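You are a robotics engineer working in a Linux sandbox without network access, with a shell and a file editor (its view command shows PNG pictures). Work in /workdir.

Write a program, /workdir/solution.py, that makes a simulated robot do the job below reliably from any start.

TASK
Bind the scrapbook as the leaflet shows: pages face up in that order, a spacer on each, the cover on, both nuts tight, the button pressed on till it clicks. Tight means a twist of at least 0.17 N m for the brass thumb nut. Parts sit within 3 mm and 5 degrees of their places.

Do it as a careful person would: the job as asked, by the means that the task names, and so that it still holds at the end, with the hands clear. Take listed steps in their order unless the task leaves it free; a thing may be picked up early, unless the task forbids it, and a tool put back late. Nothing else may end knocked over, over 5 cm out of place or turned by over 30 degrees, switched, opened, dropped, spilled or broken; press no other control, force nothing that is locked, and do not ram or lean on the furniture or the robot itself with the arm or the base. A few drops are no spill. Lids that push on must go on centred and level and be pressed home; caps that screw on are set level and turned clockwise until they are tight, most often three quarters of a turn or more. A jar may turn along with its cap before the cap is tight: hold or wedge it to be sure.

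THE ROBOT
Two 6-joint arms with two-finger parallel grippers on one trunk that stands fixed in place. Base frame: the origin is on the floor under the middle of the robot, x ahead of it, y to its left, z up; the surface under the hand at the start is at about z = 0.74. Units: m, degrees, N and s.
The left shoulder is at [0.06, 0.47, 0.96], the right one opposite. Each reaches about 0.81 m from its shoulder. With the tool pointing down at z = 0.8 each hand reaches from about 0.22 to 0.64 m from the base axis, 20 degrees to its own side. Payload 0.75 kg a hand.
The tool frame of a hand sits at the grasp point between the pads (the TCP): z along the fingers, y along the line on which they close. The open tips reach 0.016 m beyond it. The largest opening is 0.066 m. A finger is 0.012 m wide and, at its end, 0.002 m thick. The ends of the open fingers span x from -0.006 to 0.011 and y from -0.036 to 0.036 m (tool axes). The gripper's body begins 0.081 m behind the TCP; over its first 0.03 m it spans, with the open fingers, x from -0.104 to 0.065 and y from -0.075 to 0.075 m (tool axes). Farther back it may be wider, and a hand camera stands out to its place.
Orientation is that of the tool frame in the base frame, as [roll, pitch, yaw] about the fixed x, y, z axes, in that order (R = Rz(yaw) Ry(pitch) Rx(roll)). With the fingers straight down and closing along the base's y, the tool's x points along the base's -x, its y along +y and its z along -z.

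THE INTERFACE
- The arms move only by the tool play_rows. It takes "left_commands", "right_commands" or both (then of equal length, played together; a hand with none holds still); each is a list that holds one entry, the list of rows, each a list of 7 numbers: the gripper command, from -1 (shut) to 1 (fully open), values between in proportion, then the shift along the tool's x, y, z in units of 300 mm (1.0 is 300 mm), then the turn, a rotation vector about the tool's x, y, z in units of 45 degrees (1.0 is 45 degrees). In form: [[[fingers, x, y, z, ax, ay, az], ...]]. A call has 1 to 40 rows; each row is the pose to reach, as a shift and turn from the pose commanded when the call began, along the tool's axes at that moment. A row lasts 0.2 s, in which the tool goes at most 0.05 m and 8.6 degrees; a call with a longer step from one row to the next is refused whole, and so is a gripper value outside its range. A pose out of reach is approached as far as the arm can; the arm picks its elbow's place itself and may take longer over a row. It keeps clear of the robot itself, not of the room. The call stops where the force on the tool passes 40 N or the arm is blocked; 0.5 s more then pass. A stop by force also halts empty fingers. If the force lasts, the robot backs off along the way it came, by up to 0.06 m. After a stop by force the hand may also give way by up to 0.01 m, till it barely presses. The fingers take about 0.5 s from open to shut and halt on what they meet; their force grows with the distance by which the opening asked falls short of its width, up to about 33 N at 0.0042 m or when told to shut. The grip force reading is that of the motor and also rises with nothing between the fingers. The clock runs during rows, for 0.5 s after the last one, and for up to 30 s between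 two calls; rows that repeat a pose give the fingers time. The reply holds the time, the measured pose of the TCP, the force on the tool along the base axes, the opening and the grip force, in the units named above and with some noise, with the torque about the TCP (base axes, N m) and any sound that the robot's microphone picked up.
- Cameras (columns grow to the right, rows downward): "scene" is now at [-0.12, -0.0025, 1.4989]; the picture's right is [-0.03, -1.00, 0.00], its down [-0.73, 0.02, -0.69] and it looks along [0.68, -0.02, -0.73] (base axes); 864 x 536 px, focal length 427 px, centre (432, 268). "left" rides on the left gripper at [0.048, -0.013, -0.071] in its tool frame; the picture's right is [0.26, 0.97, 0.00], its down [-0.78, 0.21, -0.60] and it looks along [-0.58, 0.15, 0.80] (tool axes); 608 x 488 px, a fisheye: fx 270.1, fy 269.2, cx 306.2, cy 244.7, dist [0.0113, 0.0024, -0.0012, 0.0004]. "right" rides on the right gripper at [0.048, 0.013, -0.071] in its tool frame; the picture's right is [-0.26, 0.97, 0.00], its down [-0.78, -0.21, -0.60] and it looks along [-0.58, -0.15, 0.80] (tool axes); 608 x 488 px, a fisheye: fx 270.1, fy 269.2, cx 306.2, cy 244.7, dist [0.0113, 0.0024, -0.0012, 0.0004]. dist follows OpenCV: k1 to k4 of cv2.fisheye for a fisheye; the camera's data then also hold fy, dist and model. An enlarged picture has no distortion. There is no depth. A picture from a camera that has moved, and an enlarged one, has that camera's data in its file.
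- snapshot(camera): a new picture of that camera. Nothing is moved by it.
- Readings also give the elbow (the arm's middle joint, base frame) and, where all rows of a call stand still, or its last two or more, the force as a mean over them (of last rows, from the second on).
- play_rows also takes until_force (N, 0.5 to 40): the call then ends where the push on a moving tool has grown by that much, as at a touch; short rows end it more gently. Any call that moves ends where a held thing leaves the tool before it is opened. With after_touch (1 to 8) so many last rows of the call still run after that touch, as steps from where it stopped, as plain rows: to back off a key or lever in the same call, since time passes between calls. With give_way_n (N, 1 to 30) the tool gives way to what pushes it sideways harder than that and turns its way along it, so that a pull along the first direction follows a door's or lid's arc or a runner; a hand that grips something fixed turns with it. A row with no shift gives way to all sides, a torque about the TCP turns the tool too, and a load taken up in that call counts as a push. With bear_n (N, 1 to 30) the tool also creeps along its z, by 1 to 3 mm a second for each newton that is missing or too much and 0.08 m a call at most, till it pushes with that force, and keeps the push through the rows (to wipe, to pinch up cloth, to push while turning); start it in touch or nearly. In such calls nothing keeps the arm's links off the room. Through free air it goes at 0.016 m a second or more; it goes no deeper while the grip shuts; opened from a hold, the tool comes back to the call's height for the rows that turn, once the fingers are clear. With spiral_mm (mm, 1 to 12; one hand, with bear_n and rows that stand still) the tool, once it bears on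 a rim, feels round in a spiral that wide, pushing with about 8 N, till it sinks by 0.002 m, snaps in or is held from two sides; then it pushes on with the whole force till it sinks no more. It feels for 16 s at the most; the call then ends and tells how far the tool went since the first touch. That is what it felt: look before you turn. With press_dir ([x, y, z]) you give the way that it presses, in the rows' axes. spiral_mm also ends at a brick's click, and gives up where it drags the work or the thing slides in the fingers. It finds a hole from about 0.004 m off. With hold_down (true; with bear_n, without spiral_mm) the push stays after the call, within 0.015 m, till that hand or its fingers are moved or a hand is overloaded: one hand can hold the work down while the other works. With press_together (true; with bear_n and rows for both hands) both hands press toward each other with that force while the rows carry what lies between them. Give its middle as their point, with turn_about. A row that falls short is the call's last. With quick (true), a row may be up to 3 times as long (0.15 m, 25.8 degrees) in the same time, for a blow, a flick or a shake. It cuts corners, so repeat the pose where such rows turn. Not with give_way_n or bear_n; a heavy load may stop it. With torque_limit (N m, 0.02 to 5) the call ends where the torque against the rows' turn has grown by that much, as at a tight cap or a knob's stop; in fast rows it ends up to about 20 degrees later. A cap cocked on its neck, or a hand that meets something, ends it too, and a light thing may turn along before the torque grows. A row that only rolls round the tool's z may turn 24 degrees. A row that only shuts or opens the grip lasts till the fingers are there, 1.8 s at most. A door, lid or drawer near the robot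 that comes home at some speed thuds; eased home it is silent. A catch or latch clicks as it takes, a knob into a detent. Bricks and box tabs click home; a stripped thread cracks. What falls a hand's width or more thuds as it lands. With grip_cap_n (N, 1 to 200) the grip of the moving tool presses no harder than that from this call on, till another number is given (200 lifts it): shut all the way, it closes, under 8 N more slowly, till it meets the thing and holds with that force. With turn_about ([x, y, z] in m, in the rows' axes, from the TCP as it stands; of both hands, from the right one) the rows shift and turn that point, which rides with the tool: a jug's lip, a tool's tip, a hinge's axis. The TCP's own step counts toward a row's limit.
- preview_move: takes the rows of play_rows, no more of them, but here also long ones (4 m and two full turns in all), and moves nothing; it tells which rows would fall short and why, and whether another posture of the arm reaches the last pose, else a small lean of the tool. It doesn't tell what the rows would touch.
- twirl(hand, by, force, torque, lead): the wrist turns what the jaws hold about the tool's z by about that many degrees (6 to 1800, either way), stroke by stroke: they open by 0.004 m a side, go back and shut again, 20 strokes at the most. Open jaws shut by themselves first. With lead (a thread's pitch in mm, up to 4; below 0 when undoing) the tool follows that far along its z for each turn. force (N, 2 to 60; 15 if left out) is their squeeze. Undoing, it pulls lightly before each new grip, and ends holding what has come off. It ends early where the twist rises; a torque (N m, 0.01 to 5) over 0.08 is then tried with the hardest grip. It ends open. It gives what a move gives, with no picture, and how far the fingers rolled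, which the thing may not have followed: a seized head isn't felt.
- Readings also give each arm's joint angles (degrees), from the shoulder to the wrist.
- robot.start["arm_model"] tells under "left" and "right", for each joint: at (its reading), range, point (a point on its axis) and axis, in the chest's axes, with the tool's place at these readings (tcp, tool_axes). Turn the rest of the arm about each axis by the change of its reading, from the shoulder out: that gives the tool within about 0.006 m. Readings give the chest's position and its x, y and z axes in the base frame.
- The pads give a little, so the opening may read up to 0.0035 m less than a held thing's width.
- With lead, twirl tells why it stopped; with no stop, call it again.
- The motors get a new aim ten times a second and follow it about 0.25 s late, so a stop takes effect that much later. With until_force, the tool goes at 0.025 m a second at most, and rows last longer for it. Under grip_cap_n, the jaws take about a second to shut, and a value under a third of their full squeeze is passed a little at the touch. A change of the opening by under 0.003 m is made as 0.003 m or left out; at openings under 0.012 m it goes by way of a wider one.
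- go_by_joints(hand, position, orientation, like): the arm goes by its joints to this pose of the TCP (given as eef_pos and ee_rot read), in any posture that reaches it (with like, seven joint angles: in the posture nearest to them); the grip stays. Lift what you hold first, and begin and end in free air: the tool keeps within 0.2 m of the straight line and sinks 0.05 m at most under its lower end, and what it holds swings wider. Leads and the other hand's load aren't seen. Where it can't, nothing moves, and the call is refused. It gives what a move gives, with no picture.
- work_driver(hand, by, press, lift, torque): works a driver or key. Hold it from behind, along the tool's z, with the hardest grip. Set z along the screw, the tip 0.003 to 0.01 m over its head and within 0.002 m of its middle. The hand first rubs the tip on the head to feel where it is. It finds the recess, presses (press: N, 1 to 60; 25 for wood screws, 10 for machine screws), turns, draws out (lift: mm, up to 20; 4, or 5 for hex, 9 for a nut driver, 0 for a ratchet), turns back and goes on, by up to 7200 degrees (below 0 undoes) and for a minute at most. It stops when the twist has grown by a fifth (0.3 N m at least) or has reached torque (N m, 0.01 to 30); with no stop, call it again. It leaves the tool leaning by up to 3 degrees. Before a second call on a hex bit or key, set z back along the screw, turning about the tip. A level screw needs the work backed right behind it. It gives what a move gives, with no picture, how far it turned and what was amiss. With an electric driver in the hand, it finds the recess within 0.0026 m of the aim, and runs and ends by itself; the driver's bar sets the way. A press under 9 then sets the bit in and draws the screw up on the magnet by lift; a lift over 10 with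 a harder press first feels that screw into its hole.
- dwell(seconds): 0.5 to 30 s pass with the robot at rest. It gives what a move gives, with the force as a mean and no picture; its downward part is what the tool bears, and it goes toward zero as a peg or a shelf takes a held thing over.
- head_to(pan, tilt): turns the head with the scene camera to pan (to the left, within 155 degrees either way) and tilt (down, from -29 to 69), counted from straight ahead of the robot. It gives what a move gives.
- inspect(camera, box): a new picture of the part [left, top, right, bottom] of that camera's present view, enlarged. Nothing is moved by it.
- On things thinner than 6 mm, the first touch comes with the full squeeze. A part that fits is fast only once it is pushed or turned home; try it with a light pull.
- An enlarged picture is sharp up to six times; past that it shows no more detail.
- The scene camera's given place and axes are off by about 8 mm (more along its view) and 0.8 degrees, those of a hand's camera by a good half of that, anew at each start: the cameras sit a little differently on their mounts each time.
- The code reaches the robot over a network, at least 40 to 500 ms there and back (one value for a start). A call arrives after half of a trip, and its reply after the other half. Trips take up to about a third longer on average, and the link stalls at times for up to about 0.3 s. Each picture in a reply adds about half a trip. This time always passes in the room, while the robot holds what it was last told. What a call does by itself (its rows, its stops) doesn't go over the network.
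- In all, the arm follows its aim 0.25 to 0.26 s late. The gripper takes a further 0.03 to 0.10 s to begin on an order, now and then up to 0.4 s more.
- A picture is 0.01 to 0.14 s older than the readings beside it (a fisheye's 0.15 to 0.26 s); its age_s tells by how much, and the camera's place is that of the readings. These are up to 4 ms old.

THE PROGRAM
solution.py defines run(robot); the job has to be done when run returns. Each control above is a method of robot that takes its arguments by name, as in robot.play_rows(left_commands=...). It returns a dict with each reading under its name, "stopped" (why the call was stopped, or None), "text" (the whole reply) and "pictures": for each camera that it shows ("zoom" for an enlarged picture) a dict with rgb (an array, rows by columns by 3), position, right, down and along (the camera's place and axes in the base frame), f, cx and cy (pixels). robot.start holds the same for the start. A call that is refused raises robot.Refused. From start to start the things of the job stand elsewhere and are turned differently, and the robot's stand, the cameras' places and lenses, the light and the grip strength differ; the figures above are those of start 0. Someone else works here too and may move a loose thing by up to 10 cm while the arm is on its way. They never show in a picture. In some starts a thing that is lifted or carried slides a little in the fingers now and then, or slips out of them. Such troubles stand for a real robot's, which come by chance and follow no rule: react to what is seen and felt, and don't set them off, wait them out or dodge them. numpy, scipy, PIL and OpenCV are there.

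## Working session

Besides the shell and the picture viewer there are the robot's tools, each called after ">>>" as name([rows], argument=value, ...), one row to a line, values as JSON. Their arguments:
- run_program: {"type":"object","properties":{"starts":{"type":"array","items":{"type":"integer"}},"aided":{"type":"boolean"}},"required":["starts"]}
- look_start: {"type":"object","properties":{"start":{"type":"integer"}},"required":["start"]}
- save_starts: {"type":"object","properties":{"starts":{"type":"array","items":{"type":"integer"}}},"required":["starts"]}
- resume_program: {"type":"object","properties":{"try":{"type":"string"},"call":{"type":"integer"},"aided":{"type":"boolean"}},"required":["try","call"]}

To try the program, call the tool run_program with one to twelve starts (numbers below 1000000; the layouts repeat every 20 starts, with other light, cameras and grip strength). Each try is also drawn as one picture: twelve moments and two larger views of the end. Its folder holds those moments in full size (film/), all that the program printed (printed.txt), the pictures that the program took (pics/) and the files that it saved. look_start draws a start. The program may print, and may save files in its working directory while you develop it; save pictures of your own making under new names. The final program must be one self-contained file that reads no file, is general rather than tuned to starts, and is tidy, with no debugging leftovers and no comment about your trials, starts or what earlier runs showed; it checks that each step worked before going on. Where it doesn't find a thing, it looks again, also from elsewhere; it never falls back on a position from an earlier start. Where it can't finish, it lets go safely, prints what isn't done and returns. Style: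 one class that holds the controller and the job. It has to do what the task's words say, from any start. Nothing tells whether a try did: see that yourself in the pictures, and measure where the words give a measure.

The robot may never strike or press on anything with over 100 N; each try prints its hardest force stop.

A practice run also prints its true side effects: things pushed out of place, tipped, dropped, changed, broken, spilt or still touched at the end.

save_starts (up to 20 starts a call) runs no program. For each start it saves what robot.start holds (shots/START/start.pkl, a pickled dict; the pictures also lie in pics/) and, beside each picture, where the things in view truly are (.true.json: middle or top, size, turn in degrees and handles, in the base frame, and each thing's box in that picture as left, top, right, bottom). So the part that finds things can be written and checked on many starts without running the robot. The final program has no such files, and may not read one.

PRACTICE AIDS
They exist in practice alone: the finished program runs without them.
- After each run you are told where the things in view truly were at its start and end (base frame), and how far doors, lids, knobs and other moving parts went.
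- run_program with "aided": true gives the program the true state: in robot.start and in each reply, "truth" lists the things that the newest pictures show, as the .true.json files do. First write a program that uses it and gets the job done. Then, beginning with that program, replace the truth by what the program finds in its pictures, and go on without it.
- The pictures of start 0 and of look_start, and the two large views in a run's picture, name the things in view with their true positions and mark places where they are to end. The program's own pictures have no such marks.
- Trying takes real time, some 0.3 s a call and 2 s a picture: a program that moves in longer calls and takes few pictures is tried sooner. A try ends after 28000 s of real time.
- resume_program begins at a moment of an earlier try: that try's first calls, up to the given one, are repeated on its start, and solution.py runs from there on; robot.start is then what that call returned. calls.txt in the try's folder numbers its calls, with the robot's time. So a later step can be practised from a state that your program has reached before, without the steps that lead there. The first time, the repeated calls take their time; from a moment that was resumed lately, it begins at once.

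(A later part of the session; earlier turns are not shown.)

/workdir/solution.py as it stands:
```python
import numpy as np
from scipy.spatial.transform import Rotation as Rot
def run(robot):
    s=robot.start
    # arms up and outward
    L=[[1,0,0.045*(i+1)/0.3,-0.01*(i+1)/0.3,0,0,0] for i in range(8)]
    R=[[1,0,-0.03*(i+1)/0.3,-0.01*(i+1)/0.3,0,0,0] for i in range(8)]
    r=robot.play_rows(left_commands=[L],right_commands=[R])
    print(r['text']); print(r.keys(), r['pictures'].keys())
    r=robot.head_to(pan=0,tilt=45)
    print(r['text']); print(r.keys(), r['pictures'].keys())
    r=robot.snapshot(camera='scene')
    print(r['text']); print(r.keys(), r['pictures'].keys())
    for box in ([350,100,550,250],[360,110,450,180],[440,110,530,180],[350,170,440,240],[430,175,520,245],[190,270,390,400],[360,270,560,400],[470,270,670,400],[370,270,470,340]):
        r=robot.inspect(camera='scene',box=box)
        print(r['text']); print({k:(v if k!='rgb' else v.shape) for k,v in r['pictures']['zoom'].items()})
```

```bash
cd /workdir; ls -R runs/003_start0; cat runs/003_start0/calls.txt; head -c 5000 runs/003_start0/printed.txt
```

```text
runs/003_start0:
calls.txt
film
film.png
pics
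printed.txt
solution.py

runs/003_start0/film:
00_0s.png
01_0s.png
02_0s.png
03_4s.png
04_4s.png
05_4s.png
06_4s.png
07_4s.png
08_4s.png
09_7s.png
10_7s.png
11_7s.png

runs/003_start0/pics:
000_left.json
000_left.png
000_right.json
000_right.png
000_scene.json
000_scene.png
003_scene.json
003_scene.png
004_zoom.json
004_zoom.png
005_zoom.json
005_zoom.png
006_zoom.json
006_zoom.png
007_zoom.json
007_zoom.png
008_zoom.json
008_zoom.png
009_zoom.json
009_zoom.png
010_zoom.json
010_zoom.png
011_zoom.json
011_zoom.png
012_zoom.json
012_zoom.png
1 2.2 s play_rows
2 3.7 s head_to
3 3.9 s snapshot
4 4.2 s inspect
5 4.5 s inspect
6 4.8 s inspect
7 5.1 s inspect
8 5.5 s inspect
9 5.8 s inspect
10 6.1 s inspect
11 6.4 s inspect
12 6.7 s inspect
t: 2.2
left_eef_pos: [0.3461, 0.4377, 1.0635]
left_ee_rot: [-179.9, -0.7, 180.0]
left_wrist_force: [4.8, -0.3, -0.8]
left_moment: [-0.03, -0.17, 0.0]
left_finger_gap: 0.066
left_grip_force: 0.1
left_joint angles: [6.3, -13.1, 0.0, 103.5, 0.2, 90.2, 6.2]
left_elbow: [0.0499, 0.4709, 1.2659]
right_eef_pos: [0.3547, -0.4605, 1.0588]
right_ee_rot: [-179.9, -1.3, -179.8]
right_wrist_force: [1.4, -0.6, -3.3]
right_moment: [-0.03, -0.19, -0.04]
right_finger_gap: 0.066
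right_grip_force: 0.0
right_joint angles: [1.9, -11.3, 0.0, 102.7, 0.0, 90.0, 1.6]
right_elbow: [0.06, -0.47, 1.2659]
left joints allow a turn about the tool's z of: [180.0, -170.0]
right joints allow a turn about the tool's z of: [170.0, -170.0]
chest position: [0.0002, -0.0001, 0.9601]
chest axes: [[1.0, 0.0, 0.0], [0.0, 1.0, 0.0], [0.0, 0.0, 1.0]]
head pan, tilt: [-1.6, 46.8]
dict_keys(['stopped', 'text', 't', 'left_eef_pos', 'left_ee_rot', 'left_wrist_force', 'left_moment', 'left_finger_gap', 'left_grip_force', 'left_joint angles', 'left_elbow', 'right_eef_pos', 'right_ee_rot', 'right_wrist_force', 'right_moment', 'right_finger_gap', 'right_grip_force', 'right_joint angles', 'right_elbow', "left joints allow a turn about the tool's z of", "right joints allow a turn about the tool's z of", 'chest position', 'chest axes', 'head pan, tilt', 'pictures']) dict_keys([])
t: 3.7
left_eef_pos: [0.3459, 0.4377, 1.0636]
left_ee_rot: [-179.9, -0.7, 179.8]
left_wrist_force: [4.2, -0.6, 0.5]
left_moment: [0.01, -0.11, 0.03]
left_finger_gap: 0.066
left_grip_force: 0.1
left_joint angles: [6.3, -13.1, 0.0, 103.5, 0.2, 90.2, 6.0]
left_elbow: [0.0499, 0.4709, 1.2659]
right_eef_pos: [0.3546, -0.4605, 1.0594]
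right_ee_rot: [-180.0, -1.3, -179.7]
right_wrist_force: [-0.2, 0.5, -2.8]
right_moment: [-0.02, -0.21, -0.05]
right_finger_gap: 0.066
right_grip_force: 0.1
right_joint angles: [1.9, -11.3, 0.0, 102.6, 0.0, 90.1, 1.5]
right_elbow: [0.06, -0.47, 1.2659]
chest position: [0.0002, -0.0001, 0.9601]
chest axes: [[1.0, 0.0, 0.0], [0.0, 1.0, 0.0], [0.0, 0.0, 1.0]]
head pan, tilt: [0.0, 45.0]
dict_keys(['stopped', 'text', 't', 'left_eef_pos', 'left_ee_rot', 'left_wrist_force', 'left_moment', 'left_finger_gap', 'left_grip_force', 'left_joint angles', 'left_elbow', 'right_eef_pos', 'right_ee_rot', 'right_wrist_force', 'right_moment', 'right_finger_gap', 'right_grip_force', 'right_joint angles', 'right_elbow', 'chest position', 'chest axes', 'head pan, tilt', 'pictures']) dict_keys([])
taken
dict_keys(['stopped', 'text', 'taken', 'pictures']) dict_keys(['scene'])
3.57 times; it has an f, cx and cy of its own
{'position': array([-1.1830e-01, -1.0000e-04,  1.5016e+00]), 'right': array([-5.e-04, -1.e+00,  0.e+00]), 'down': array([-7.070e-01,  4.000e-04, -7.072e-01]), 'along': array([ 7.072e-01, -4.000e-04, -7.070e-01]), 'f': 1525.4, 'cx': 367.7, 'cy': 600.3, 'age_s': 0.033, 'rgb': (536, 864, 3)}
7.66 times; it has an f, cx and cy of its own
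{'position': array([-1.1830e-01, -1.0000e-04,  1.5016e+00]), 'right': array([-5.e-04, -1.e+00,  0.e+00]), 'down': array([-7.070e-01,  4.000e-04, -7.072e-01]), 'along': array([ 7.072e-01, -4.000e-04, -7.070e-01]), 'f': 3268.7, 'cx': 638.7, 'cy': 1209.8, 'age_s': 0.033, 'rgb': (536, 864, 3)}
7.66 times; it has an f, cx and cy of its own
{'position': array([-1.1830e-01, -1.0000e-04,  1.5016e+00]), 'right': array([-5.e-04, -1.e+00,  0.e+00]), 'down': array([-7.070e-01,  4.000e-04, -7.072e-01]), 'along': array([ 7.072e-01, -4.000e-04, -7.070e-01]), 'f': 3268.7, 'cx': 26.2, 'cy': 1209.8, 'age_s': 0.032, 'rgb': (536, 864, 3)}
7.66 times; it has an f, cx and cy of its own
{'position': array([-1.1830e-01, -1.0000e-04,  1.5016e+00]), 'right': array([-5.e-04, -1.e+00,  0.e+00]), 'down': array([-7.070e-01,  4.000e-04, -7.072e-01]), 'along': array([ 7.072e-01, -4.000e-04, -7.070e-01]), 'f': 3268.7, 'cx': 715.3, 'cy': 750.4, 'age_s': 0.032, 'rgb': (536, 864, 3)}
7.66 times; it has an f, cx and cy of its own
{'position': array([-1.1830e-01, -1.0000e-04,  1.5016e+00]), 'right': array([-5.e-04, -1.e+00,  0.e+00]), 'down': array([-7.070e-01,  4.000e-04, -7.072e-01]), 'along': array([ 7.072e-01, -4.000e-04, -7.070e-01]), 'f': 3268.7, 'cx': 102.7, 'cy': 712.1, 'age_s': 0.018, 'rgb': (536, 864, 3)}
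4.12 times; it has an f, cx and cy of its own
{'position': array([-1.1830e-01, -1.0000e-04,  1.5016e+00]), 'right': array([-5.e-04, -1.e+00,  0.e+00]), 'down': array([-7.070e-01,  4.000e-04, -7.072e-01]), 'along': array([ 7.072e-01, -4.000e-04, -7.070e-01]), 'f': 1760.1, 'cx': 1017.5, 'cy': -8.2, 'age_s': 0.038, 'rgb': (536, 864, 3)}
4.12 times; it has an f, cx and cy of its own
{'position': array([-1.1830e-01, -1.0000e-04,  1.5016e+00]), 'right': array([-5.e-04, -1.e+00,  0.e+00]), 'down': array([-7.070e-01,  4.000e-04, -7.072e-01]), 'along': array([ 7.072e-01, -4.000e-04, -7.070e-01]), 'f': 1760.1, 'cx': 316.6, 'cy': -8.2, 'age_s': 0.024, 'rgb': (536, 864, 3)}
4.12 times; it has an f, cx and cy of its own
{'position': array([-1.1830e-01, -1.0000e-04,  1.5016e+00]), 
```

View /workdir/runs/003_start0/film.png

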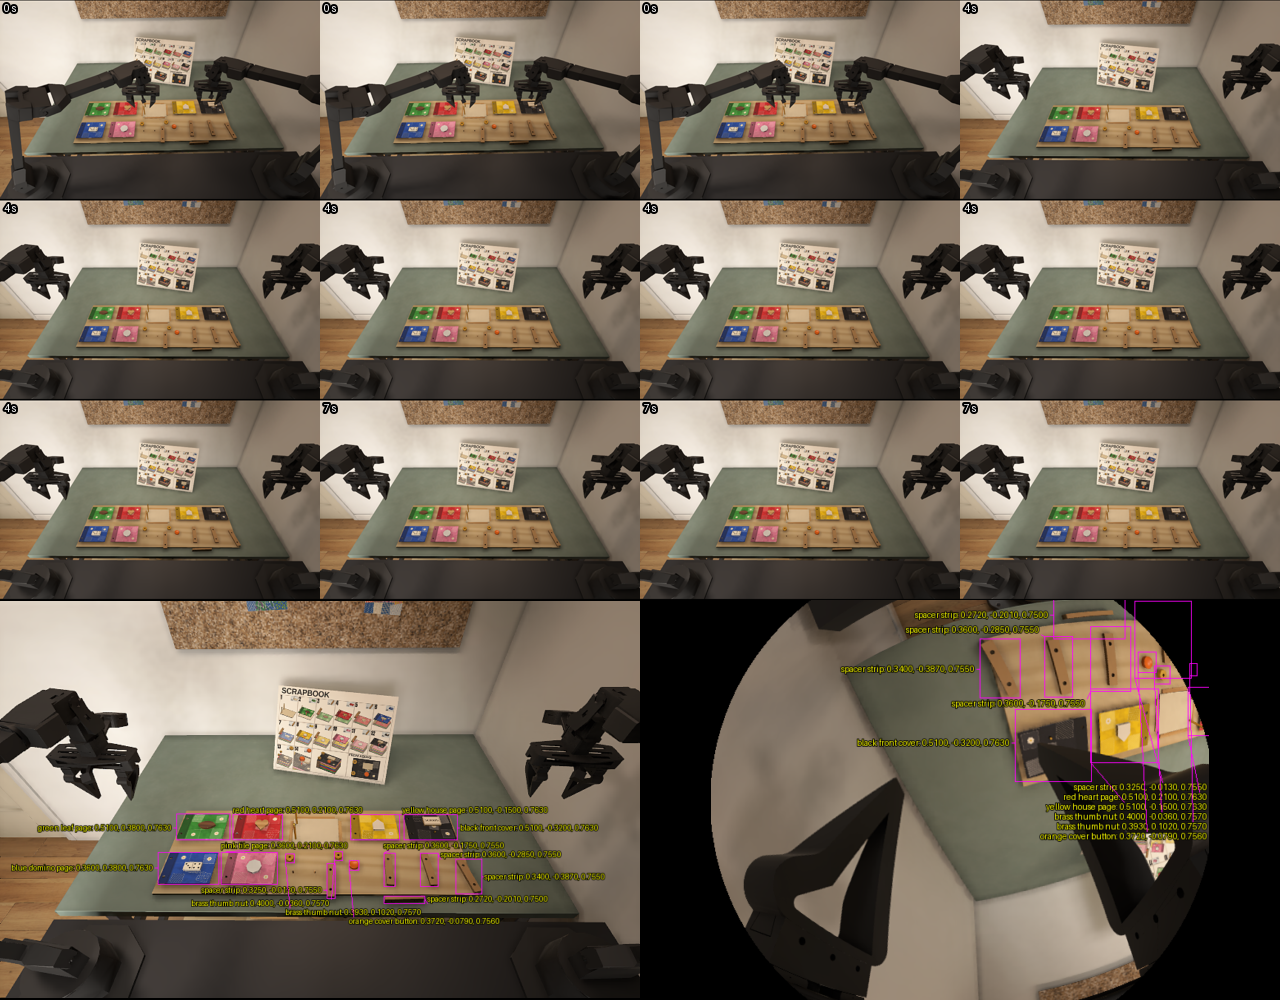

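View /workdir/runs/003_start0/pics/004_zoom.png

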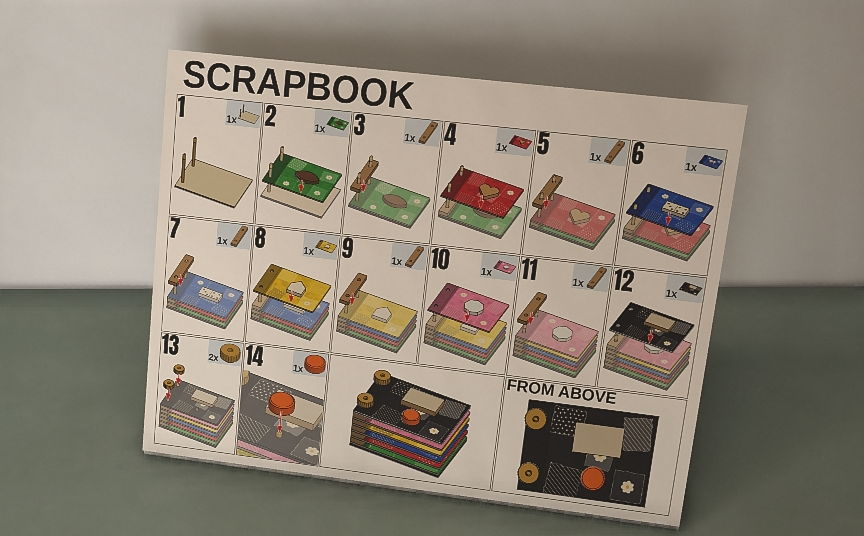

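View /workdir/runs/003_start0/pics/008_zoom.png

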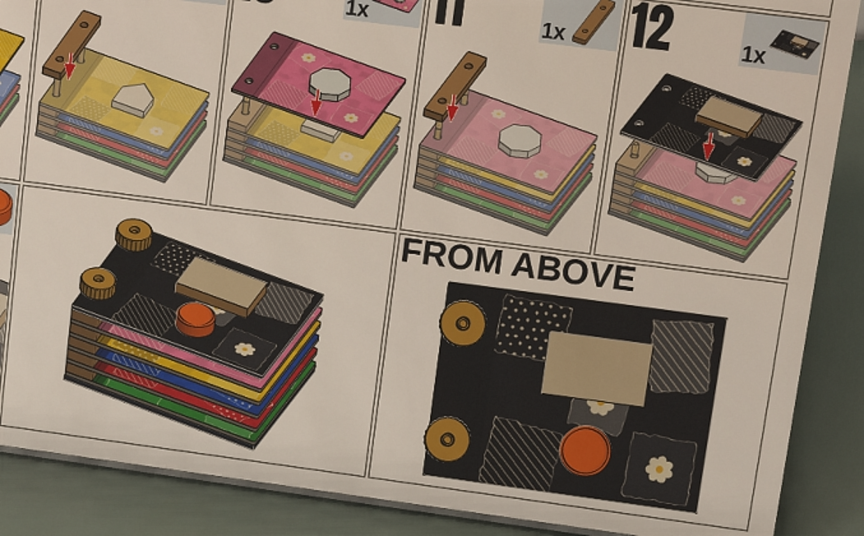

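View /workdir/runs/003_start0/pics/009_zoom.png

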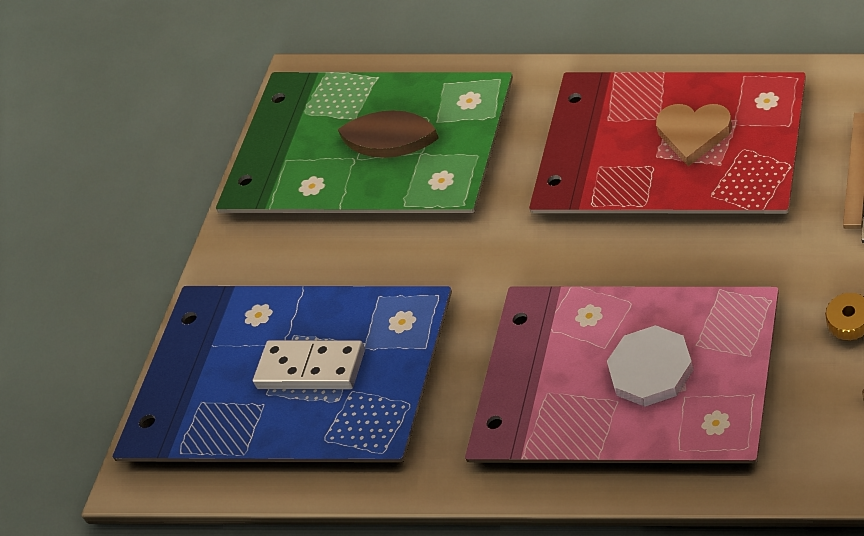

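View /workdir/runs/003_start0/pics/010_zoom.png

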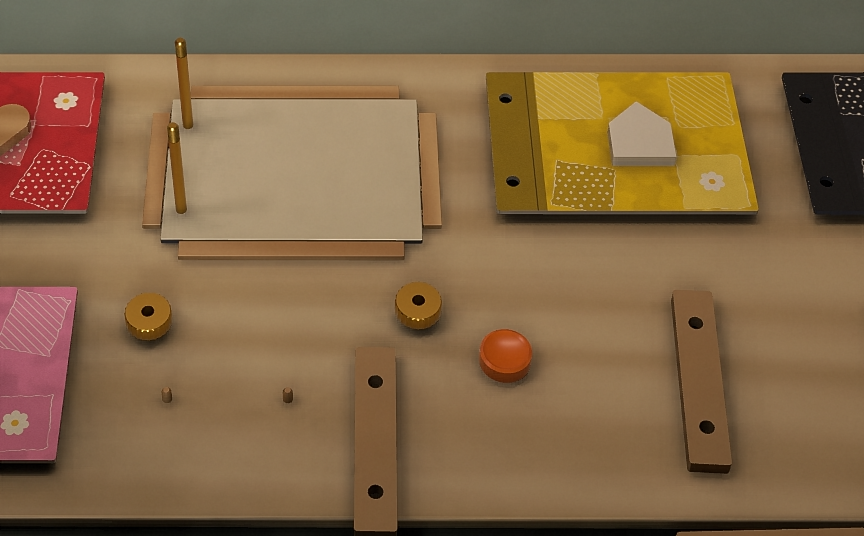

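View /workdir/runs/003_start0/pics/011_zoom.png

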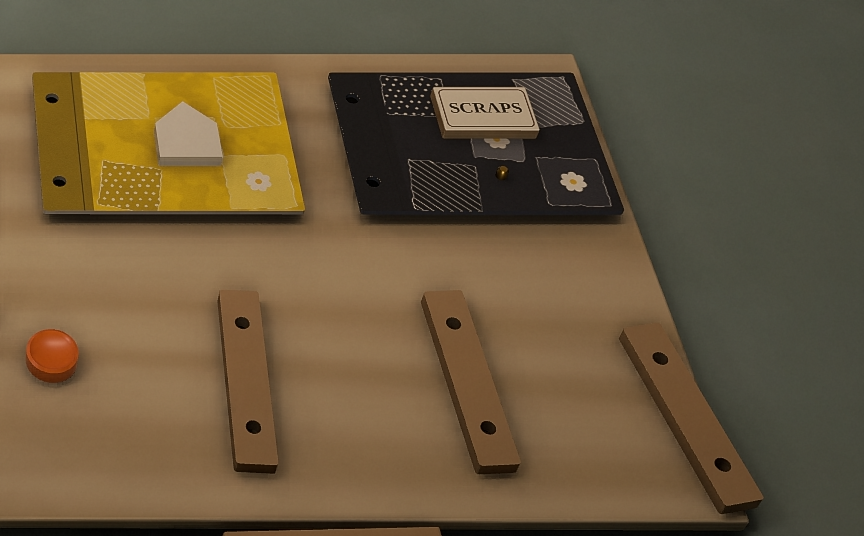

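View /workdir/runs/003_start0/pics/012_zoom.png

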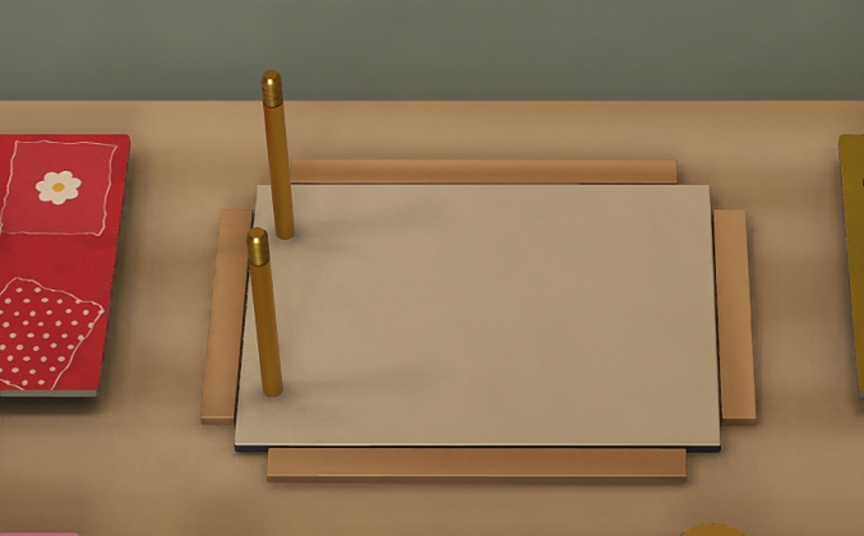

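```bash
cd /workdir; cat > m.py <<'E'
import pickle,numpy as np,cv2
T=[]
for s in range(20):
    d=pickle.load(open(f'shots/{s}/start.pkl','rb'))
    im=d['pictures']['scene']['rgb']
    T.append(cv2.resize(im[0:420,130:730],(400,280),interpolation=cv2.INTER_AREA))
M=np.vstack([np.hstack(T[i*4:i*4+4]) for i in range(5)])
cv2.imwrite('/tmp/m.png',M[...,::-1])
E
python3 m.py
```

```text
(no output)
```

View /tmp/m.png

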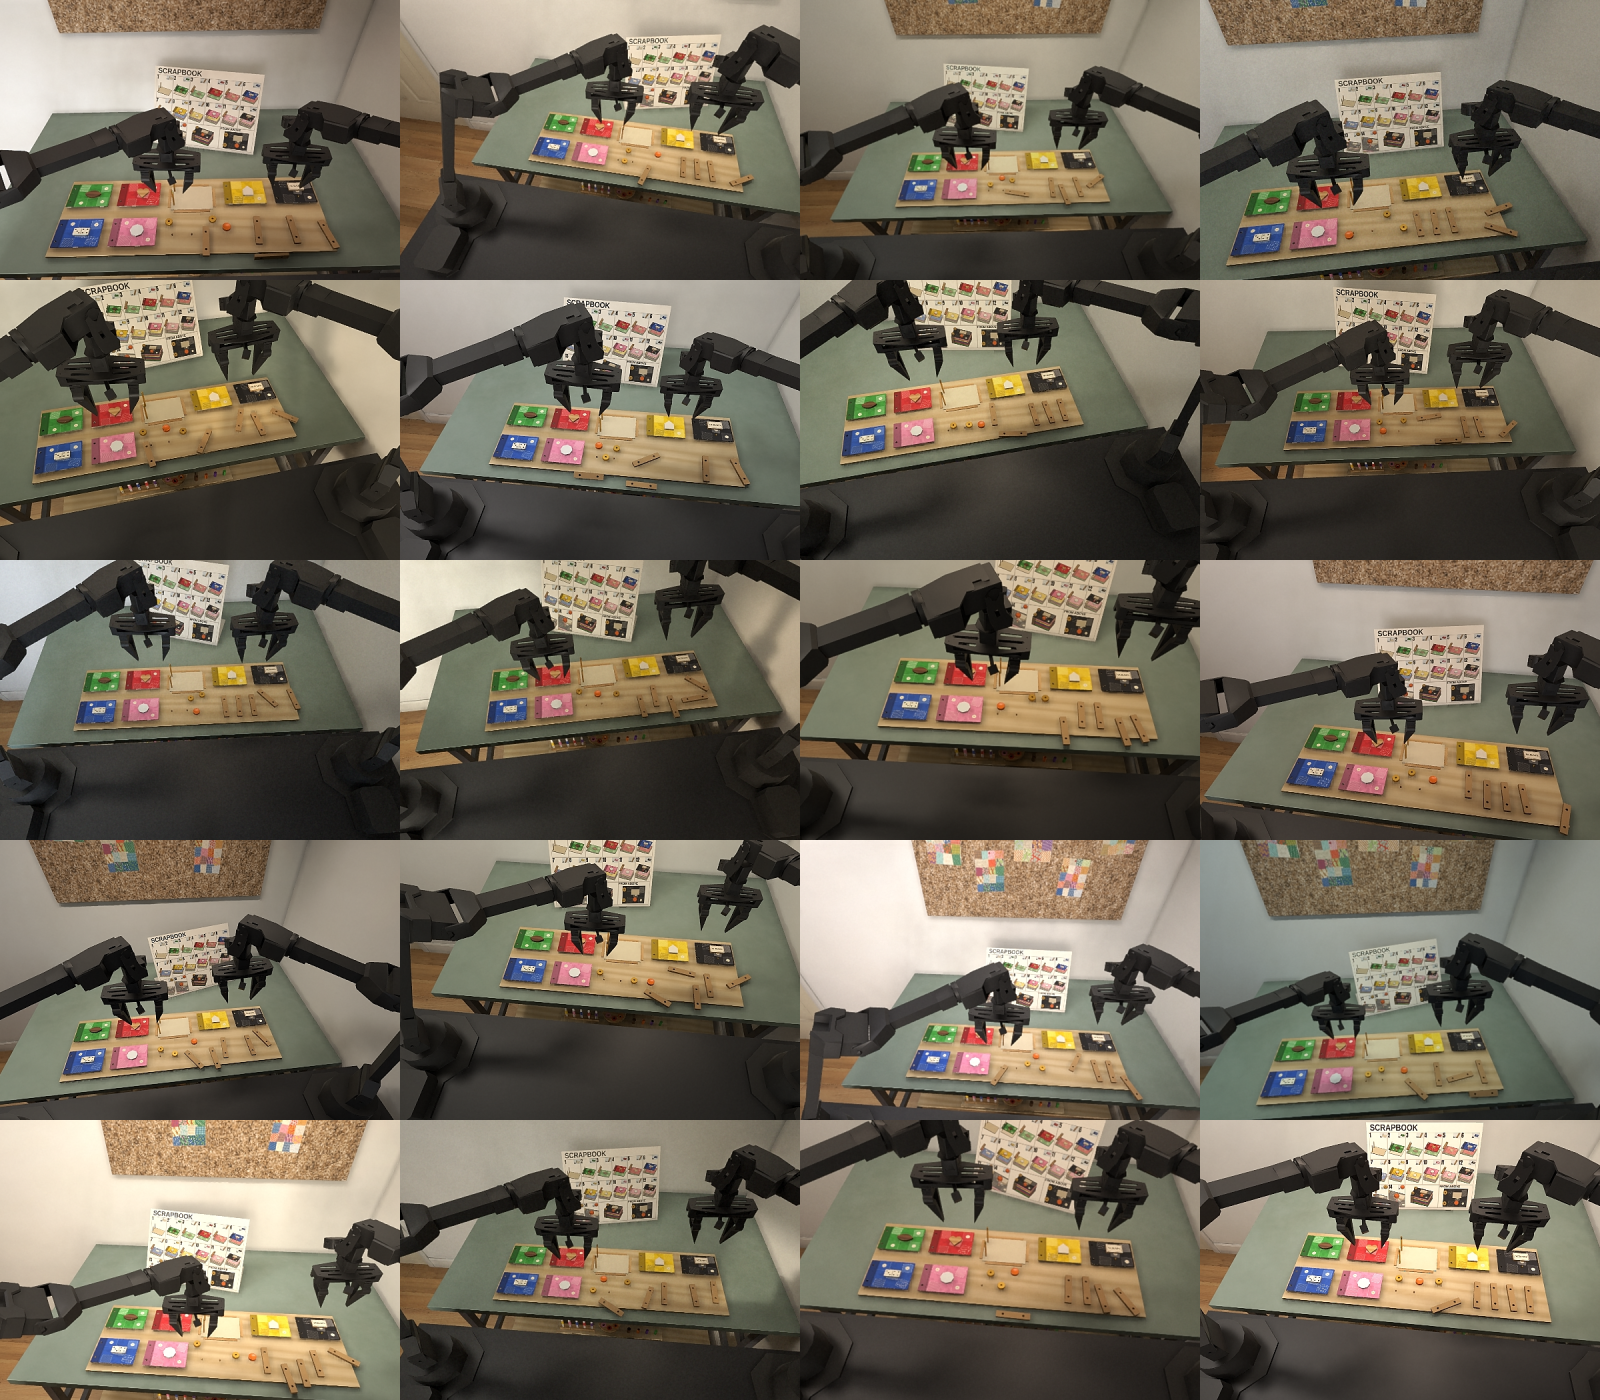

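```bash
mkdir -p /workdir/dev; cd /workdir; cat > dev/base.py <<'E'
import numpy as np, cv2, pickle, time
from scipy.spatial.transform import Rotation as Rot
np.set_printoptions(precision=4,suppress=True,linewidth=200)
DOWN=np.diag([-1.,1,-1])
def rv(v): return Rot.from_rotvec(v).as_matrix()
def Rz(d): return rv([0,0,np.radians(d)])
def Ry(d): return rv([0,np.radians(d),0])
def Rx(d): return rv([np.radians(d),0,0])
def lean(az,t,roll=0): return Rz(az)@Ry(-t)@DOWN@Rz(roll)
def eul(e): return Rot.from_euler('xyz',e,degrees=True).as_matrix()
class B:
    def __init__(s,robot):
        s.r=robot; s.last=robot.start; s.log=[]
        s.cmd={h:s.pose(h) for h in('left','right')}; s.g={'left':1,'right':1}
    def pose(s,h): return np.array(s.last[h+'_eef_pos']),eul(s.last[h+'_ee_rot'])
    def rows(s,h,way,g):
        p0,R0=s.cmd[h]
        return [[float(g if np.isscalar(g) else g[i]),*map(float,R0.T@(p-p0)/.3),*map(float,Rot.from_matrix(R0.T@R).as_rotvec()/np.radians(45))] for i,(p,R) in enumerate(way)]
    def line(s,h,p,R,v=.03,w=6):
        p0,R0=s.cmd[h]; d=Rot.from_matrix(R0.T@R).as_rotvec()
        n=int(max(1,np.ceil(np.linalg.norm(p-p0)/v),np.ceil(np.degrees(np.linalg.norm(d))/w)))
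        return [(p0+(p-p0)*k/n,R0@rv(d*k/n)) for k in range(1,n+1)]
    def play(s,h,way,g=None,**k):
        g=s.g[h] if g is None else g
        for i in range(0,len(way),40):
            w=way[i:i+40]
            s.last=s.r.play_rows(**{h+'_commands':[s.rows(h,w,g)]},**k)
            s.cmd[h]=w[-1]; s.g[h]=g if np.isscalar(g) else g[-1]
            s.log.append(dict(h=h,cmd=s.cmd[h],g=s.g[h],rep={a:b for a,b in s.last.items() if a!='pictures'}))
            if s.last['stopped']:
                print('STOP',s.last['stopped']); s.cmd[h]=s.pose(h); break
        return s.last
    def move(s,h,p=None,R=None,g=None,v=.03,hold=0,**k):
        p=s.cmd[h][0] if p is None else np.array(p,float); R=s.cmd[h][1] if R is None else R
        w=s.line(h,p,R,v); return s.play(h,w+[w[-1]]*hold,g,**k)
    def err(s,h):
        p,R=s.pose(h); pc,Rc=s.cmd[h]
        return (p-pc)*1000,np.degrees(Rot.from_matrix(R@Rc.T).as_rotvec())
    def show(s,h,tag=''):
        e=s.err(h); print(tag,h,'p',s.pose(h)[0],'err',e[0].round(1),e[1].round(1),'F',s.last[h+'_wrist_force'],'M',s.last[h+'_moment'],'gap',s.last[h+'_finger_gap'],s.last[h+'_grip_force'],'q',s.last[h+'_joint angles'])
    def snap(s,c,box=None,tag=''):
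        r=s.r.snapshot(camera=c) if box is None else s.r.inspect(camera=c,box=[int(b) for b in box])
        pic=list(r['pictures'].values())[0]
        s.log.append(dict(pic=pic,cam=c,tag=tag,truth=r.get('truth'),rep={a:b for a,b in s.last.items() if a!='pictures'}))
        return pic
    def save(s): pickle.dump(s.log,open('log.pkl','wb'))
E
cat > dev/e1.py <<'E'
def run(robot):
    b=B(robot)
    print(robot.start.keys())
    b.move('right',[.33,-.42,1.0],DOWN)
    r=robot.preview_move(left_commands=[[[1,0,0,0,0,0,0]]]); print(r)
    r=robot.preview_move(left_commands=[[[1,-1,-.5,.5,0,0,0]]]); print(r)
    b.move('left',[.465,.09,.90],DOWN); b.show('left')
    b.snap('left'); b.snap('scene',[380,230,520,330])
    b.move('left',[.465,.09,.83],DOWN,g=.3,v=.01); b.show('left')
    b.snap('left'); b.snap('scene',[360,230,500,330])
    b.move('left',g=-1,hold=3,grip_cap_n=20); b.show('left')
    b.snap('left');b.snap('scene',[360,230,500,330])
    for k in range(4):
        b.move('left',b.cmd['left'][0]+[0,0,.006],v=.003); b.show('left')
    b.snap('scene',[360,230,500,330])
    b.move('left',b.cmd['left'][0]-[0,0,.024],v=.003); b.show('left')
    b.move('left',g=1,hold=3)
    b.move('left',[.465,.09,.93],DOWN); b.show('left')
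    b.snap('left',[200,100,400,300]); print(b.log[-1]['pic'].keys(),{k:v for k,v in b.log[-1]['pic'].items() if k!='rgb'}, b.log[-1]['truth'])
    # push the board's far edge towards the robot
    b.move('left',[.45,.50,.90],DOWN,g=-1); b.show('left')
    r=b.move('left',[.45,.50,.74],DOWN,v=.005,until_force=6); b.show('left'); print(r['text'])
    b.move('left',b.cmd['left'][0]+[0,0,.004]); b.show('left')
    b.snap('left')
    r=b.move('left',b.cmd['left'][0]+[0,-.08,0],v=.004,until_force=20); b.show('left'); print(r['text'])
    b.snap('left')
    b.move('left',b.cmd['left'][0]+[0,.02,0.02]); b.move('left',b.cmd['left'][0]+[0,0,.1]); b.show('left')
    b.save()
E
cat dev/base.py dev/e1.py > solution.py
```

```text
(no output)
```

>>> run_program(starts=[0], aided=true)

```text
start 0: the program ran to its end; ended at 43 s after 29 calls; force stops 0; side effects: none; picture: runs/004_start0/film.png
truly, at the start (base frame, m): green leaf page middle [0.51, 0.38, 0.763], turned -90.0 degrees; spacer strip middle [0.325, -0.013, 0.755], turned -91.0 degrees; red heart page middle [0.51, 0.21, 0.763], turned -90.0 degrees; spacer strip middle [0.36, -0.175, 0.755], turned -93.0 degrees; blue domino page middle [0.36, 0.38, 0.763], turned -90.0 degrees; spacer strip middle [0.272, -0.201, 0.75], turned 2.0 degrees; yellow house page middle [0.51, -0.15, 0.763], turned -90.0 degrees; spacer strip middle [0.36, -0.285, 0.755], turned -87.0 degrees; pink tile page middle [0.36, 0.21, 0.763], turned -90.0 degrees; spacer strip middle [0.34, -0.387, 0.755], turned 101.0 degrees; black front cover middle [0.51, -0.32, 0.763], turned -90.0 degrees; brass thumb nut middle [0.4, -0.036, 0.757], turned 88.0 degrees; brass thumb nut middle [0.393, 0.102, 0.757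], turned 35.0 degrees; orange cover button middle [0.372, -0.079, 0.756], turned -96.0 degrees; glue book project board middle [0.435, 0.03, 0.749], turned -90.0 degrees; back cover with posts middle [0.495, 0.03, 0.788], turned -90.0 degrees
truly, at the end (base frame, m): green leaf page middle [0.51, 0.378, 0.763], turned -90.0 degrees; spacer strip middle [0.325, -0.015, 0.755], turned -91.0 degrees; red heart page middle [0.51, 0.208, 0.763], turned -90.0 degrees; spacer strip middle [0.36, -0.177, 0.755], turned -93.0 degrees; blue domino page middle [0.36, 0.378, 0.763], turned -90.0 degrees; spacer strip middle [0.272, -0.201, 0.75], turned 2.0 degrees; yellow house page middle [0.51, -0.152, 0.763], turned -90.0 degrees; spacer strip middle [0.36, -0.287, 0.755], turned -87.0 degrees; pink tile page middle [0.36, 0.208, 0.763], turned -90.0 degrees; spacer strip middle [0.34, -0.389, 0.755], turned 101.0 degrees; black front cover middle [0.51, -0.322, 0.763], turned -90.0 degrees; brass thumb nut middle [0.4, -0.038, 0.757], turned 88.0 degrees; brass thumb nut middle [0.393, 0.1, 0.757], turned 35.0 degrees; orange cover button middle [0.372, -0.081, 0.756], turned -96.0 degrees
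t_ee_rot: [-179.1, 0.3, 179.9]
left_wrist_force: [-2.6, -0.6, 3.0]
left_moment: [0.03, -0.05, -0.08]
left_finger_gap: 0.0
left_grip_force: 3.3
left_joint angles: [-4.2, 30.3, 0.0, 110.6, 1.5, 39.0, -5.5]
left_elbow: [0.2621, 0.4852, 1.1888]
right_eef_pos: [0.3302, -0.419, 0.9984]
right_ee_rot: [179.7, -0.1, -180.0]
right_wrist_force: [0.8, 0.3, 0.8]
right_moment: [-0.07, 0.1, 0.0]
right_finger_gap: 0.066
right_grip_force: 0.0
right_joint angles: [10.5, -14.4, 0.0, 117.4, 0.3, 77.1, 10.4]
right_elbow: [0.0429, -0.4731, 1.2649]
left joints allow a turn about the tool's z of: [170.0, -180.0]
chest position: [0.0001, -0.0002, 0.9601]
chest axes: [[1.0, 0.0, 0.0001], [0.0, 1.0, 0.0001], [-0.0001, -0.0001, 1.0]]
head pan, tilt: [-1.6, 46.8]
stopped in row 32 (left hand): the force on the tool changed by as much as was asked; the commanded pose now lies on the row's line, as far along as the tool got
 left p [0.4513 0.4957 0.7566] err [-0.6  0.  -3.9] [-0.1  0.2 -0. ] F [1.0, 0.8, -2.8] M [0.05, -0.17, 0.0] gap 0.0 2.8 q [-4.2, 30.3, 0.0, 110.6, 1.5, 39.2, -5.6]
STOP stopped in row 20 (left hand): the force on the tool changed by as much as was asked; the commanded pose now lies on the row's line, as far along as the tool got
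 left p [0.4511 0.4645 0.7578] err [0. 0. 0.] [0. 0. 0.] F [0.3, -1.0, 0.4] M [0.03, 0.17, -0.02] gap 0.0 2.9 q [0.9, 30.1, 0.0, 110.6, -0.3, 39.6, 3.8]
t: 40.2
left_eef_pos: [0.4511, 0.4645, 0.7578]
left_ee_rot: [179.8, -0.3, -177.2]
left_wrist_force: [0.3, -1.0, 0.4]
left_moment: [0.03, 0.17, -0.02]
left_finger_gap: 0.0
left_grip_force: 2.9
left_joint angles: [0.9, 30.1, 0.0, 110.6, -0.3, 39.6, 3.8]
left_elbow: [0.262, 0.4669, 1.19]
right_eef_pos: [0.3302, -0.4191, 0.9983]
right_ee_rot: [179.7, -0.1, -180.0]
right_wrist_force: [1.0, 0.1, 1.0]
right_moment: [-0.03, 0.07, 0.02]
right_finger_gap: 0.066
right_grip_force: 0.1
right_joint angles: [10.4, -14.4, 0.0, 117.4, 0.4, 77.1, 10.4]
right_elbow: [0.0429, -0.4731, 1.2649]
left joints allow a turn about the tool's z of: [180.0, -170.0]
chest position: [0.0002, -0.0001, 0.9601]
chest axes: [[1.0, 0.0, 0.0], [0.0, 1.0, 0.0], [0.0, 0.0, 1.0]]
head pan, tilt: [-1.6, 46.8]
stopped in row 20 (left hand): the force on the tool changed by as much as was asked; the commanded pose now lies on the row's line, as far along as the tool got
 left p [0.4464 0.4856 0.8685] err [-4.7  1.1 -9.3] [-0.1  1.1  0. ] F [0.6, 0.1, -3.9] M [0.04, -0.13, -0.08] gap 0.0 3.2 q [-2.2, 16.0, 0.0, 107.0, -0.2, 58.4, 0.7]
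```

```bash
cd /workdir; ls runs/004_start0 runs/004_start0/pics; cut -c1-1500 runs/004_start0/printed.txt | grep -v '^left_\|^right_\|^chest\|^head' | head -40; python3 - <<'E'
import pickle
L=pickle.load(open('runs/004_start0/log.pkl','rb'))
for e in L:
    if 'pic' in e and e['truth']:
        t=e['truth']; t=t['things'] if isinstance(t,dict) else t
        print(e['cam'],[(x['name'][:10],x['centre'],x['yaw'],x['tilt']) for x in t if 'back' in x['name'] or 'board' in x['name']])
E
```

```text
runs/004_start0:
calls.txt
film
film.png
log.pkl
pics
printed.txt
solution.py

runs/004_start0/pics:
000_left.json
000_left.png
000_right.json
000_right.png
000_scene.json
000_scene.png
005_left.json
005_left.png
006_zoom.json
006_zoom.png
009_left.json
009_left.png
010_zoom.json
010_zoom.png
012_left.json
012_left.png
013_zoom.json
013_zoom.png
019_zoom.json
019_zoom.png
024_zoom.json
024_zoom.png
030_left.json
030_left.png
033_left.json
033_left.png
dict_keys(['stopped', 'text', 't', 'left_eef_pos', 'left_ee_rot', 'left_wrist_force', 'left_moment', 'left_finger_gap', 'left_grip_force', 'left_joint angles', 'left_elbow', 'right_eef_pos', 'right_ee_rot', 'right_wrist_force', 'right_moment', 'right_finger_gap', 'right_grip_force', 'right_joint angles', 'right_elbow', 'chest position', 'chest axes', 'head pan, tilt', 'truth', 'pictures', 'arm_model'])
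{'stopped': None, 'text': 'every row is in reach', 'every row is in reach': '', 'truth': [{'name': 'green leaf page', 'centre': [0.51, 0.38, 0.763], 'size': [0.14, 0.1, 0.011], 'yaw': -90.0, 'tilt': 0, 'foot_top_z': [0.758, 0.769]}, {'name': 'spacer strip', 'centre': [0.325, -0.013, 0.755], 'size': [0.02, 0.1, 0.008], 'yaw': -91.0, 'tilt': 0, 'foot_top_z': [0.751, 0.759]}, {'name': 'red heart page', 'centre': [0.51, 0.21, 0.763], 'size': [0.14, 0.1, 0.011], 'yaw': -90.0, 'tilt': 0, 'foot_top_z': [0.758, 0.769]}, {'name': 'spacer strip', 'centre': [0.36, -0.175, 0.755], 'size': [0.02, 0.1, 0.008], 'yaw': -93.0, 'tilt': 0, 'foot_top_z': [0.751, 0.759]}, {'name': 'blue domino page', 'centre': [0.36, 0.38, 0.763], 'size': [0.14, 0.1, 0.011], 'yaw': -90.0, 'tilt': 0, 'foot_top_z': [0.758, 0.769]}, {'name': 'spacer strip', 'centre': [0.272, -0.201, 0.75], 'size': [0.02, 0.1, 0.008], 'yaw': 2.0, 'tilt': 90, 'foot_top_z': [0.74, 0.76]}, {'name': 'yellow house page', 'centre': [0.51, -0.15, 0.763], 'size': [0.14, 0.1, 0.011], 'yaw': -90.0, 'tilt': 0, 'foot_top_z': [0.758, 0.769]}, {'name': 'spacer strip', 'centre': [0.36, -0.285, 0.755], 'size': [0.02, 0.1, 0.008], 'yaw': -87.0, 'tilt': 0, 'foot_top_z': [0.751, 0.759]}, {'name': 'pink tile page', 'centre': [0.36, 0.21, 0.763], 'size': [0.14, 0.1, 0.011], 'yaw': -90.0, 'tilt': 0, 'foot_top_z': [0.758, 0.769]}, {'name': 'spacer strip', 'centre': [0.34, -0.387, 0.755], 'size': [0.02, 0.1, 0.008], 'yaw': 101.0, 'tilt': 0, 'foot_top_z': [0
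{'stopped': None, 'text': 'left hand would fall short: row 1 (row 1: the arm is stretched; short by 0.251 m and 0.0 degrees; no clear posture reaches the last pose from here)', 'left hand would fall short': 'row 1 (row 1: the arm is stretched; short by 0.251 m and 0.0 degrees; no clear posture reaches the last pose from here)', 'truth': [{'name': 'green leaf page', 'centre': [0.51, 0.38, 0.763], 'size': [0.14, 0.1, 0.011], 'yaw': -90.0, 'tilt': 0, 'foot_top_z': [0.758, 0.769]}, {'name': 'spacer strip', 'centre': [0.325, -0.013, 0.755], 'size': [0.02, 0.1, 0.008], 'yaw': -91.0, 'tilt': 0, 'foot_top_z': [0.751, 0.759]}, {'name': 'red heart page', 'centre': [0.51, 0.21, 0.763], 'size': [0.14, 0.1, 0.011], 'yaw': -90.0, 'tilt': 0, 'foot_top_z': [0.758, 0.769]}, {'name': 'spacer strip', 'centre': [0.36, -0.175, 0.755], 'size': [0.02, 0.1, 0.008], 'yaw': -93.0, 'tilt': 0, 'foot_top_z': [0.751, 0.759]}, {'name': 'blue domino page', 'centre': [0.36, 0.38, 0.763], 'size': [0.14, 0.1, 0.011], 'yaw': -90.0, 'tilt': 0, 'foot_top_z': [0.758, 0.769]}, {'name': 'spacer strip', 'centre': [0.272, -0.201, 0.75], 'size': [0.02, 0.1, 0.008], 'yaw': 2.0, 'tilt': 90, 'foot_top_z': [0.74, 0.76]}, {'name': 'yellow house page', 'centre': [0.51, -0.15, 0.763], 'size': [0.14, 0.1, 0.011], 'yaw': -90.0, 'tilt': 0, 'foot_top_z': [0.758, 0.769]}, {'name': 'spacer strip', 'centre': [0.36, -0.285, 0.755], 'size': [0.02, 0.1, 0.008], 'yaw': -87.0, 'tilt': 0, 'foot_top_z': [0.751, 0.759]}, {'name': 'pink tile
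 left p [0.4644 0.0916 0.9022] err [-0.6  1.6  2.2] [0.1 0.2 0.1] F [-7.5, 6.3, 1.2] M [0.1, 0.02, 0.03] gap 0.066 0.1 q [43.0, 45.4, 0.0, 49.6, 0.1, 85.2, 43.1]
 left p [0.4678 0.0886 0.8369] err [ 2.8 -1.4  6.9] [-0.5 -0.4  0.1] F [1.5, -1.5, 2.9] M [0.19, 0.07, -0.05] gap 0.0428 0.1 q [43.0, 49.1, 0.0, 55.3, 0.1, 74.9, 43.1]
 left p [0.4691 0.0916 0.8345] err [4.1 1.6 4.5] [-0.3 -0.3  0.3] F [-7.3, 7.7, 2.3] M [-0.19, -0.16, 0.03] gap 0.0048 20.0 q [42.8, 49.1, 0.0, 55.8, 0.0, 74.7, 43.1]
 left p [0.4675 0.0917 0.8346] err [ 2.5  1.7 -1.4] [ 0.  -0.1  0.3] F [-4.5, 4.1, -0.8] M [-0.18, -0.24, 0.0] gap 0.0048 20.3 q [42.9, 49.2, 0.0, 55.7, 0.0, 75.1, 43.1]
 left p [0.4656 0.0914 0.837 ] err [ 0.6  1.4 -5. ] [0.4 0.3 0.1] F [-4.0, 4.0, -2.4] M [-0.14, -0.22, -0.01] gap 0.0048 20.3 q [43.0, 49.2, 0.0, 55.2, 0.0, 76.1, 43.1]
 left p [0.4643 0.0911 0.8398] err [-0.7  1.1 -8.2] [ 0.6  0.6 -0. ] F [-2.8, 3.9, -3.5] M [-0.13, -0.15, 0.03] gap 0.0048 20.7 q [43.2, 49.2, 0.0, 54.7, 0.0, 77.0, 43.1]
 left p [0.4634 0.0919 0.8428] err [ -1.6   1.9 -11.2] [ 0.9  0.9 -0. ] F [-2.2, 2.2, -3.7] M [-0.06, -0.16, 0.01] gap 0.0048 20.2 q [43.2, 49.1, 0.0, 54.1, 0.0, 78.1, 43.1]
 left p [0.4691 0.091  0.8359] err [4.1 1.  5.9] [-0.5 -0.1  0.3] F [0.9, 1.2, 4.4] M [0.12, 0.12, -0.01] gap 0.0048 20.2 q [42.7, 49.1, 0.0, 55.5, 0.3, 75.0, 42.9]
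 left p [0.4643 0.0909 0.914 ] err [ -0.7   0.9 -16. ] [1.  1.4 0.2] F [1.8, -1.6, -4.0] M [-0.05, -0.11, 0.03] gap 0.066 0.1 q [43.1, 47.1, 0.0, 44.2, 0.3, 90.5, 43.2]
dict_keys(['position', 'right', 'down', 'along', 'f', 'cx', 'cy', 'age_s', 'rgb']) {'position': array([0.4181, 0.0768, 0.985 ]), 'right': array([-0.2598,  0.9654,  0.0236]), 'down': array([0.7905, 0.1985, 0.5793]), 'along': array([ 0.5547,  0.1692, -0.8147]), 'f': 705.3, 'cx': 324.8, 'cy': 448.4, 'age_s': 0.209} [{'name': 'green leaf page', 'centre': [0.51, 0.38, 0.763], 'size': [0.14, 0.1, 0.011], 'yaw': -90.0, 'tilt': 0, 'foot_top_z': [0.758, 0.769]}, {'name': 'spacer strip', 'centre': [0.325, -0.013, 0.755], 'size': [0.02, 0.1, 0.008], 'yaw': -91.0, 'tilt': 0, 'foot_top_z': [0.751, 0.759]}, {'name': 'red heart page', 'centre': [0.51, 0.21, 0.763], 'size': [0.14, 0.1, 0.011], 'yaw': -90.0, 'tilt': 0, 'foot_top_z': [0.758, 0.769]}, {'name': 'spacer strip', 'centre': [0.36, -0.175, 0.755], 'size': [0.02, 0.1, 0.008], 'yaw': -93.0, 'tilt': 0, 'foot_top_z': [0.751, 0.759]}, {'name': 'blue domino page', 'centre': [0.36, 0.38, 0.763], 'size': [0.14, 0.1, 0.011], 'yaw': -90.0, 'tilt': 0, 'foot_top_z': [0.758, 0.769]}, {'name': 'spacer strip', 'centre': [0.272, -0.201, 0.75], 'size': [0.02, 0.1, 0.008], 'yaw': 2.0, 'tilt': 90, 'foot_top_z': [0.74, 0.76]}, {'name': 'yellow house page', 'centre': [0.51, -0.15, 0.763], 'size': [0.14, 0.1, 0.011], 'yaw': -90.0, 'tilt': 0, 'foot_top_z': [0.758, 0.769]}, {'name': 'spacer strip', 'centre': [0.36, -0.285, 0.755], 'size': [0.02, 0.1, 0.008], 'yaw': -87.0, 'tilt': 0, 'foot_top_z': [0.751, 0.759]}, {'name': 'pink tile page', 'centre': [0.36, 
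 left p [0.4507 0.4969 0.8923] err [ 0.7 -3.1 -7.7] [-1.   0.9 -0.2] F [5.4, 0.0, -1.5] M [0.05, 0.2, 0.01] gap 0.0 3.1 q [-4.4, 14.3, 0.0, 104.4, 1.0, 62.3, -5.1]
STOP stopped in row 32 (left hand): the force on the tool changed by as much as was asked; the commanded pose now lies on the row's line, as far along as the tool got
 left p [0.4519 0.4957 0.7565] err [0. 0. 0.] [0. 0. 0.] F [-2.6, -0.6, 3.0] M [0.03, -0.05, -0.08] gap 0.0 3.3 q [-4.2, 30.3, 0.0, 110.6, 1.5, 39.0, -5.5]
t: 34.1
left joints allow a turn about the tool's z of: [170.0, -180.0]
stopped in row 32 (left hand): the force on the tool changed by as much as was asked; the commanded pose now lies on the row's line, as far along as the tool got
 left p [0.4513 0.4957 0.7566] err [-0.6  0.  -3.9] [-0.1  0.2 -0. ] F [1.0, 0.8, -2.8] M [0.05, -0.17, 0.0] gap 0.0 2.8 q [-4.2, 30.3, 0.0, 110.6, 1.5, 39.2, -5.6]
STOP stopped in row 20 (left hand): the force on the tool changed by as much as was asked; the commanded pose now lies on the row's line, as far along as the tool got
 left p [0.4511 0.4645 0.7578] err [0. 0. 0.] [0. 0. 0.] F [0.3, -1.0, 0.4] M [0.03, 0.17, -0.02] gap 0.0 2.9 q [0.9, 30.1, 0.0, 110.6, -0.3, 39.6, 3.8]
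t: 40.2
left joints allow a turn about the tool's z of: [180.0, -170.0]
stopped in row 20 (left hand): the force on the tool changed by as much as was asked; the commanded pose now lies on the row's line, as far along as the tool got
 left p [0.4464 0.4856 0.8685] err [-4.7  1.1 -9.3] [-0.1  1.1  0. ] F [0.6, 0.1, -3.9] M [0.04, -0.13, -0.08] gap 0.0 3.2 q [-2.2, 16.0, 0.0, 107.0, -0.2, 58.4, 0.7]
left [('back cover', [0.495, 0.03, 0.788], -90.0, 0), ('glue book ', [0.435, 0.03, 0.749], -90.0, 0)]
scene [('back cover', [0.495, 0.03, 0.788], -90.0, 0), ('glue book ', [0.435, 0.03, 0.749], -90.0, 0)]
left [('back cover', [0.495, 0.03, 0.788], -90.0, 0), ('glue book ', [0.435, 0.03, 0.749], -90.0, 0)]
scene [('back cover', [0.495, 0.03, 0.788], -90.0, 0), ('glue book ', [0.435, 0.03, 0.749], -90.0, 0)]
left [('back cover', [0.495, 0.03, 0.788], -90.0, 0), ('glue book ', [0.435, 0.03, 0.749], -90.0, 0)]
scene [('back cover', [0.495, 0.03, 0.788], -90.0, 0), ('glue book ', [0.435, 0.03, 0.749], -90.0, 0)]
scene [('back cover', [0.492, 0.033, 0.795], -89.0, 4), ('glue book ', [0.435, 0.03, 0.749], -90.0, 0)]
left [('back cover', [0.496, 0.03, 0.79], -90.0, 2), ('glue book ', [0.435, 0.03, 0.749], -90.0, 0)]
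left []
left [('glue book ', [0.435, 0.028, 0.749], -90.0, 0), ('back cover', [0.496, 0.027, 0.79], -90.0, 2)]
```

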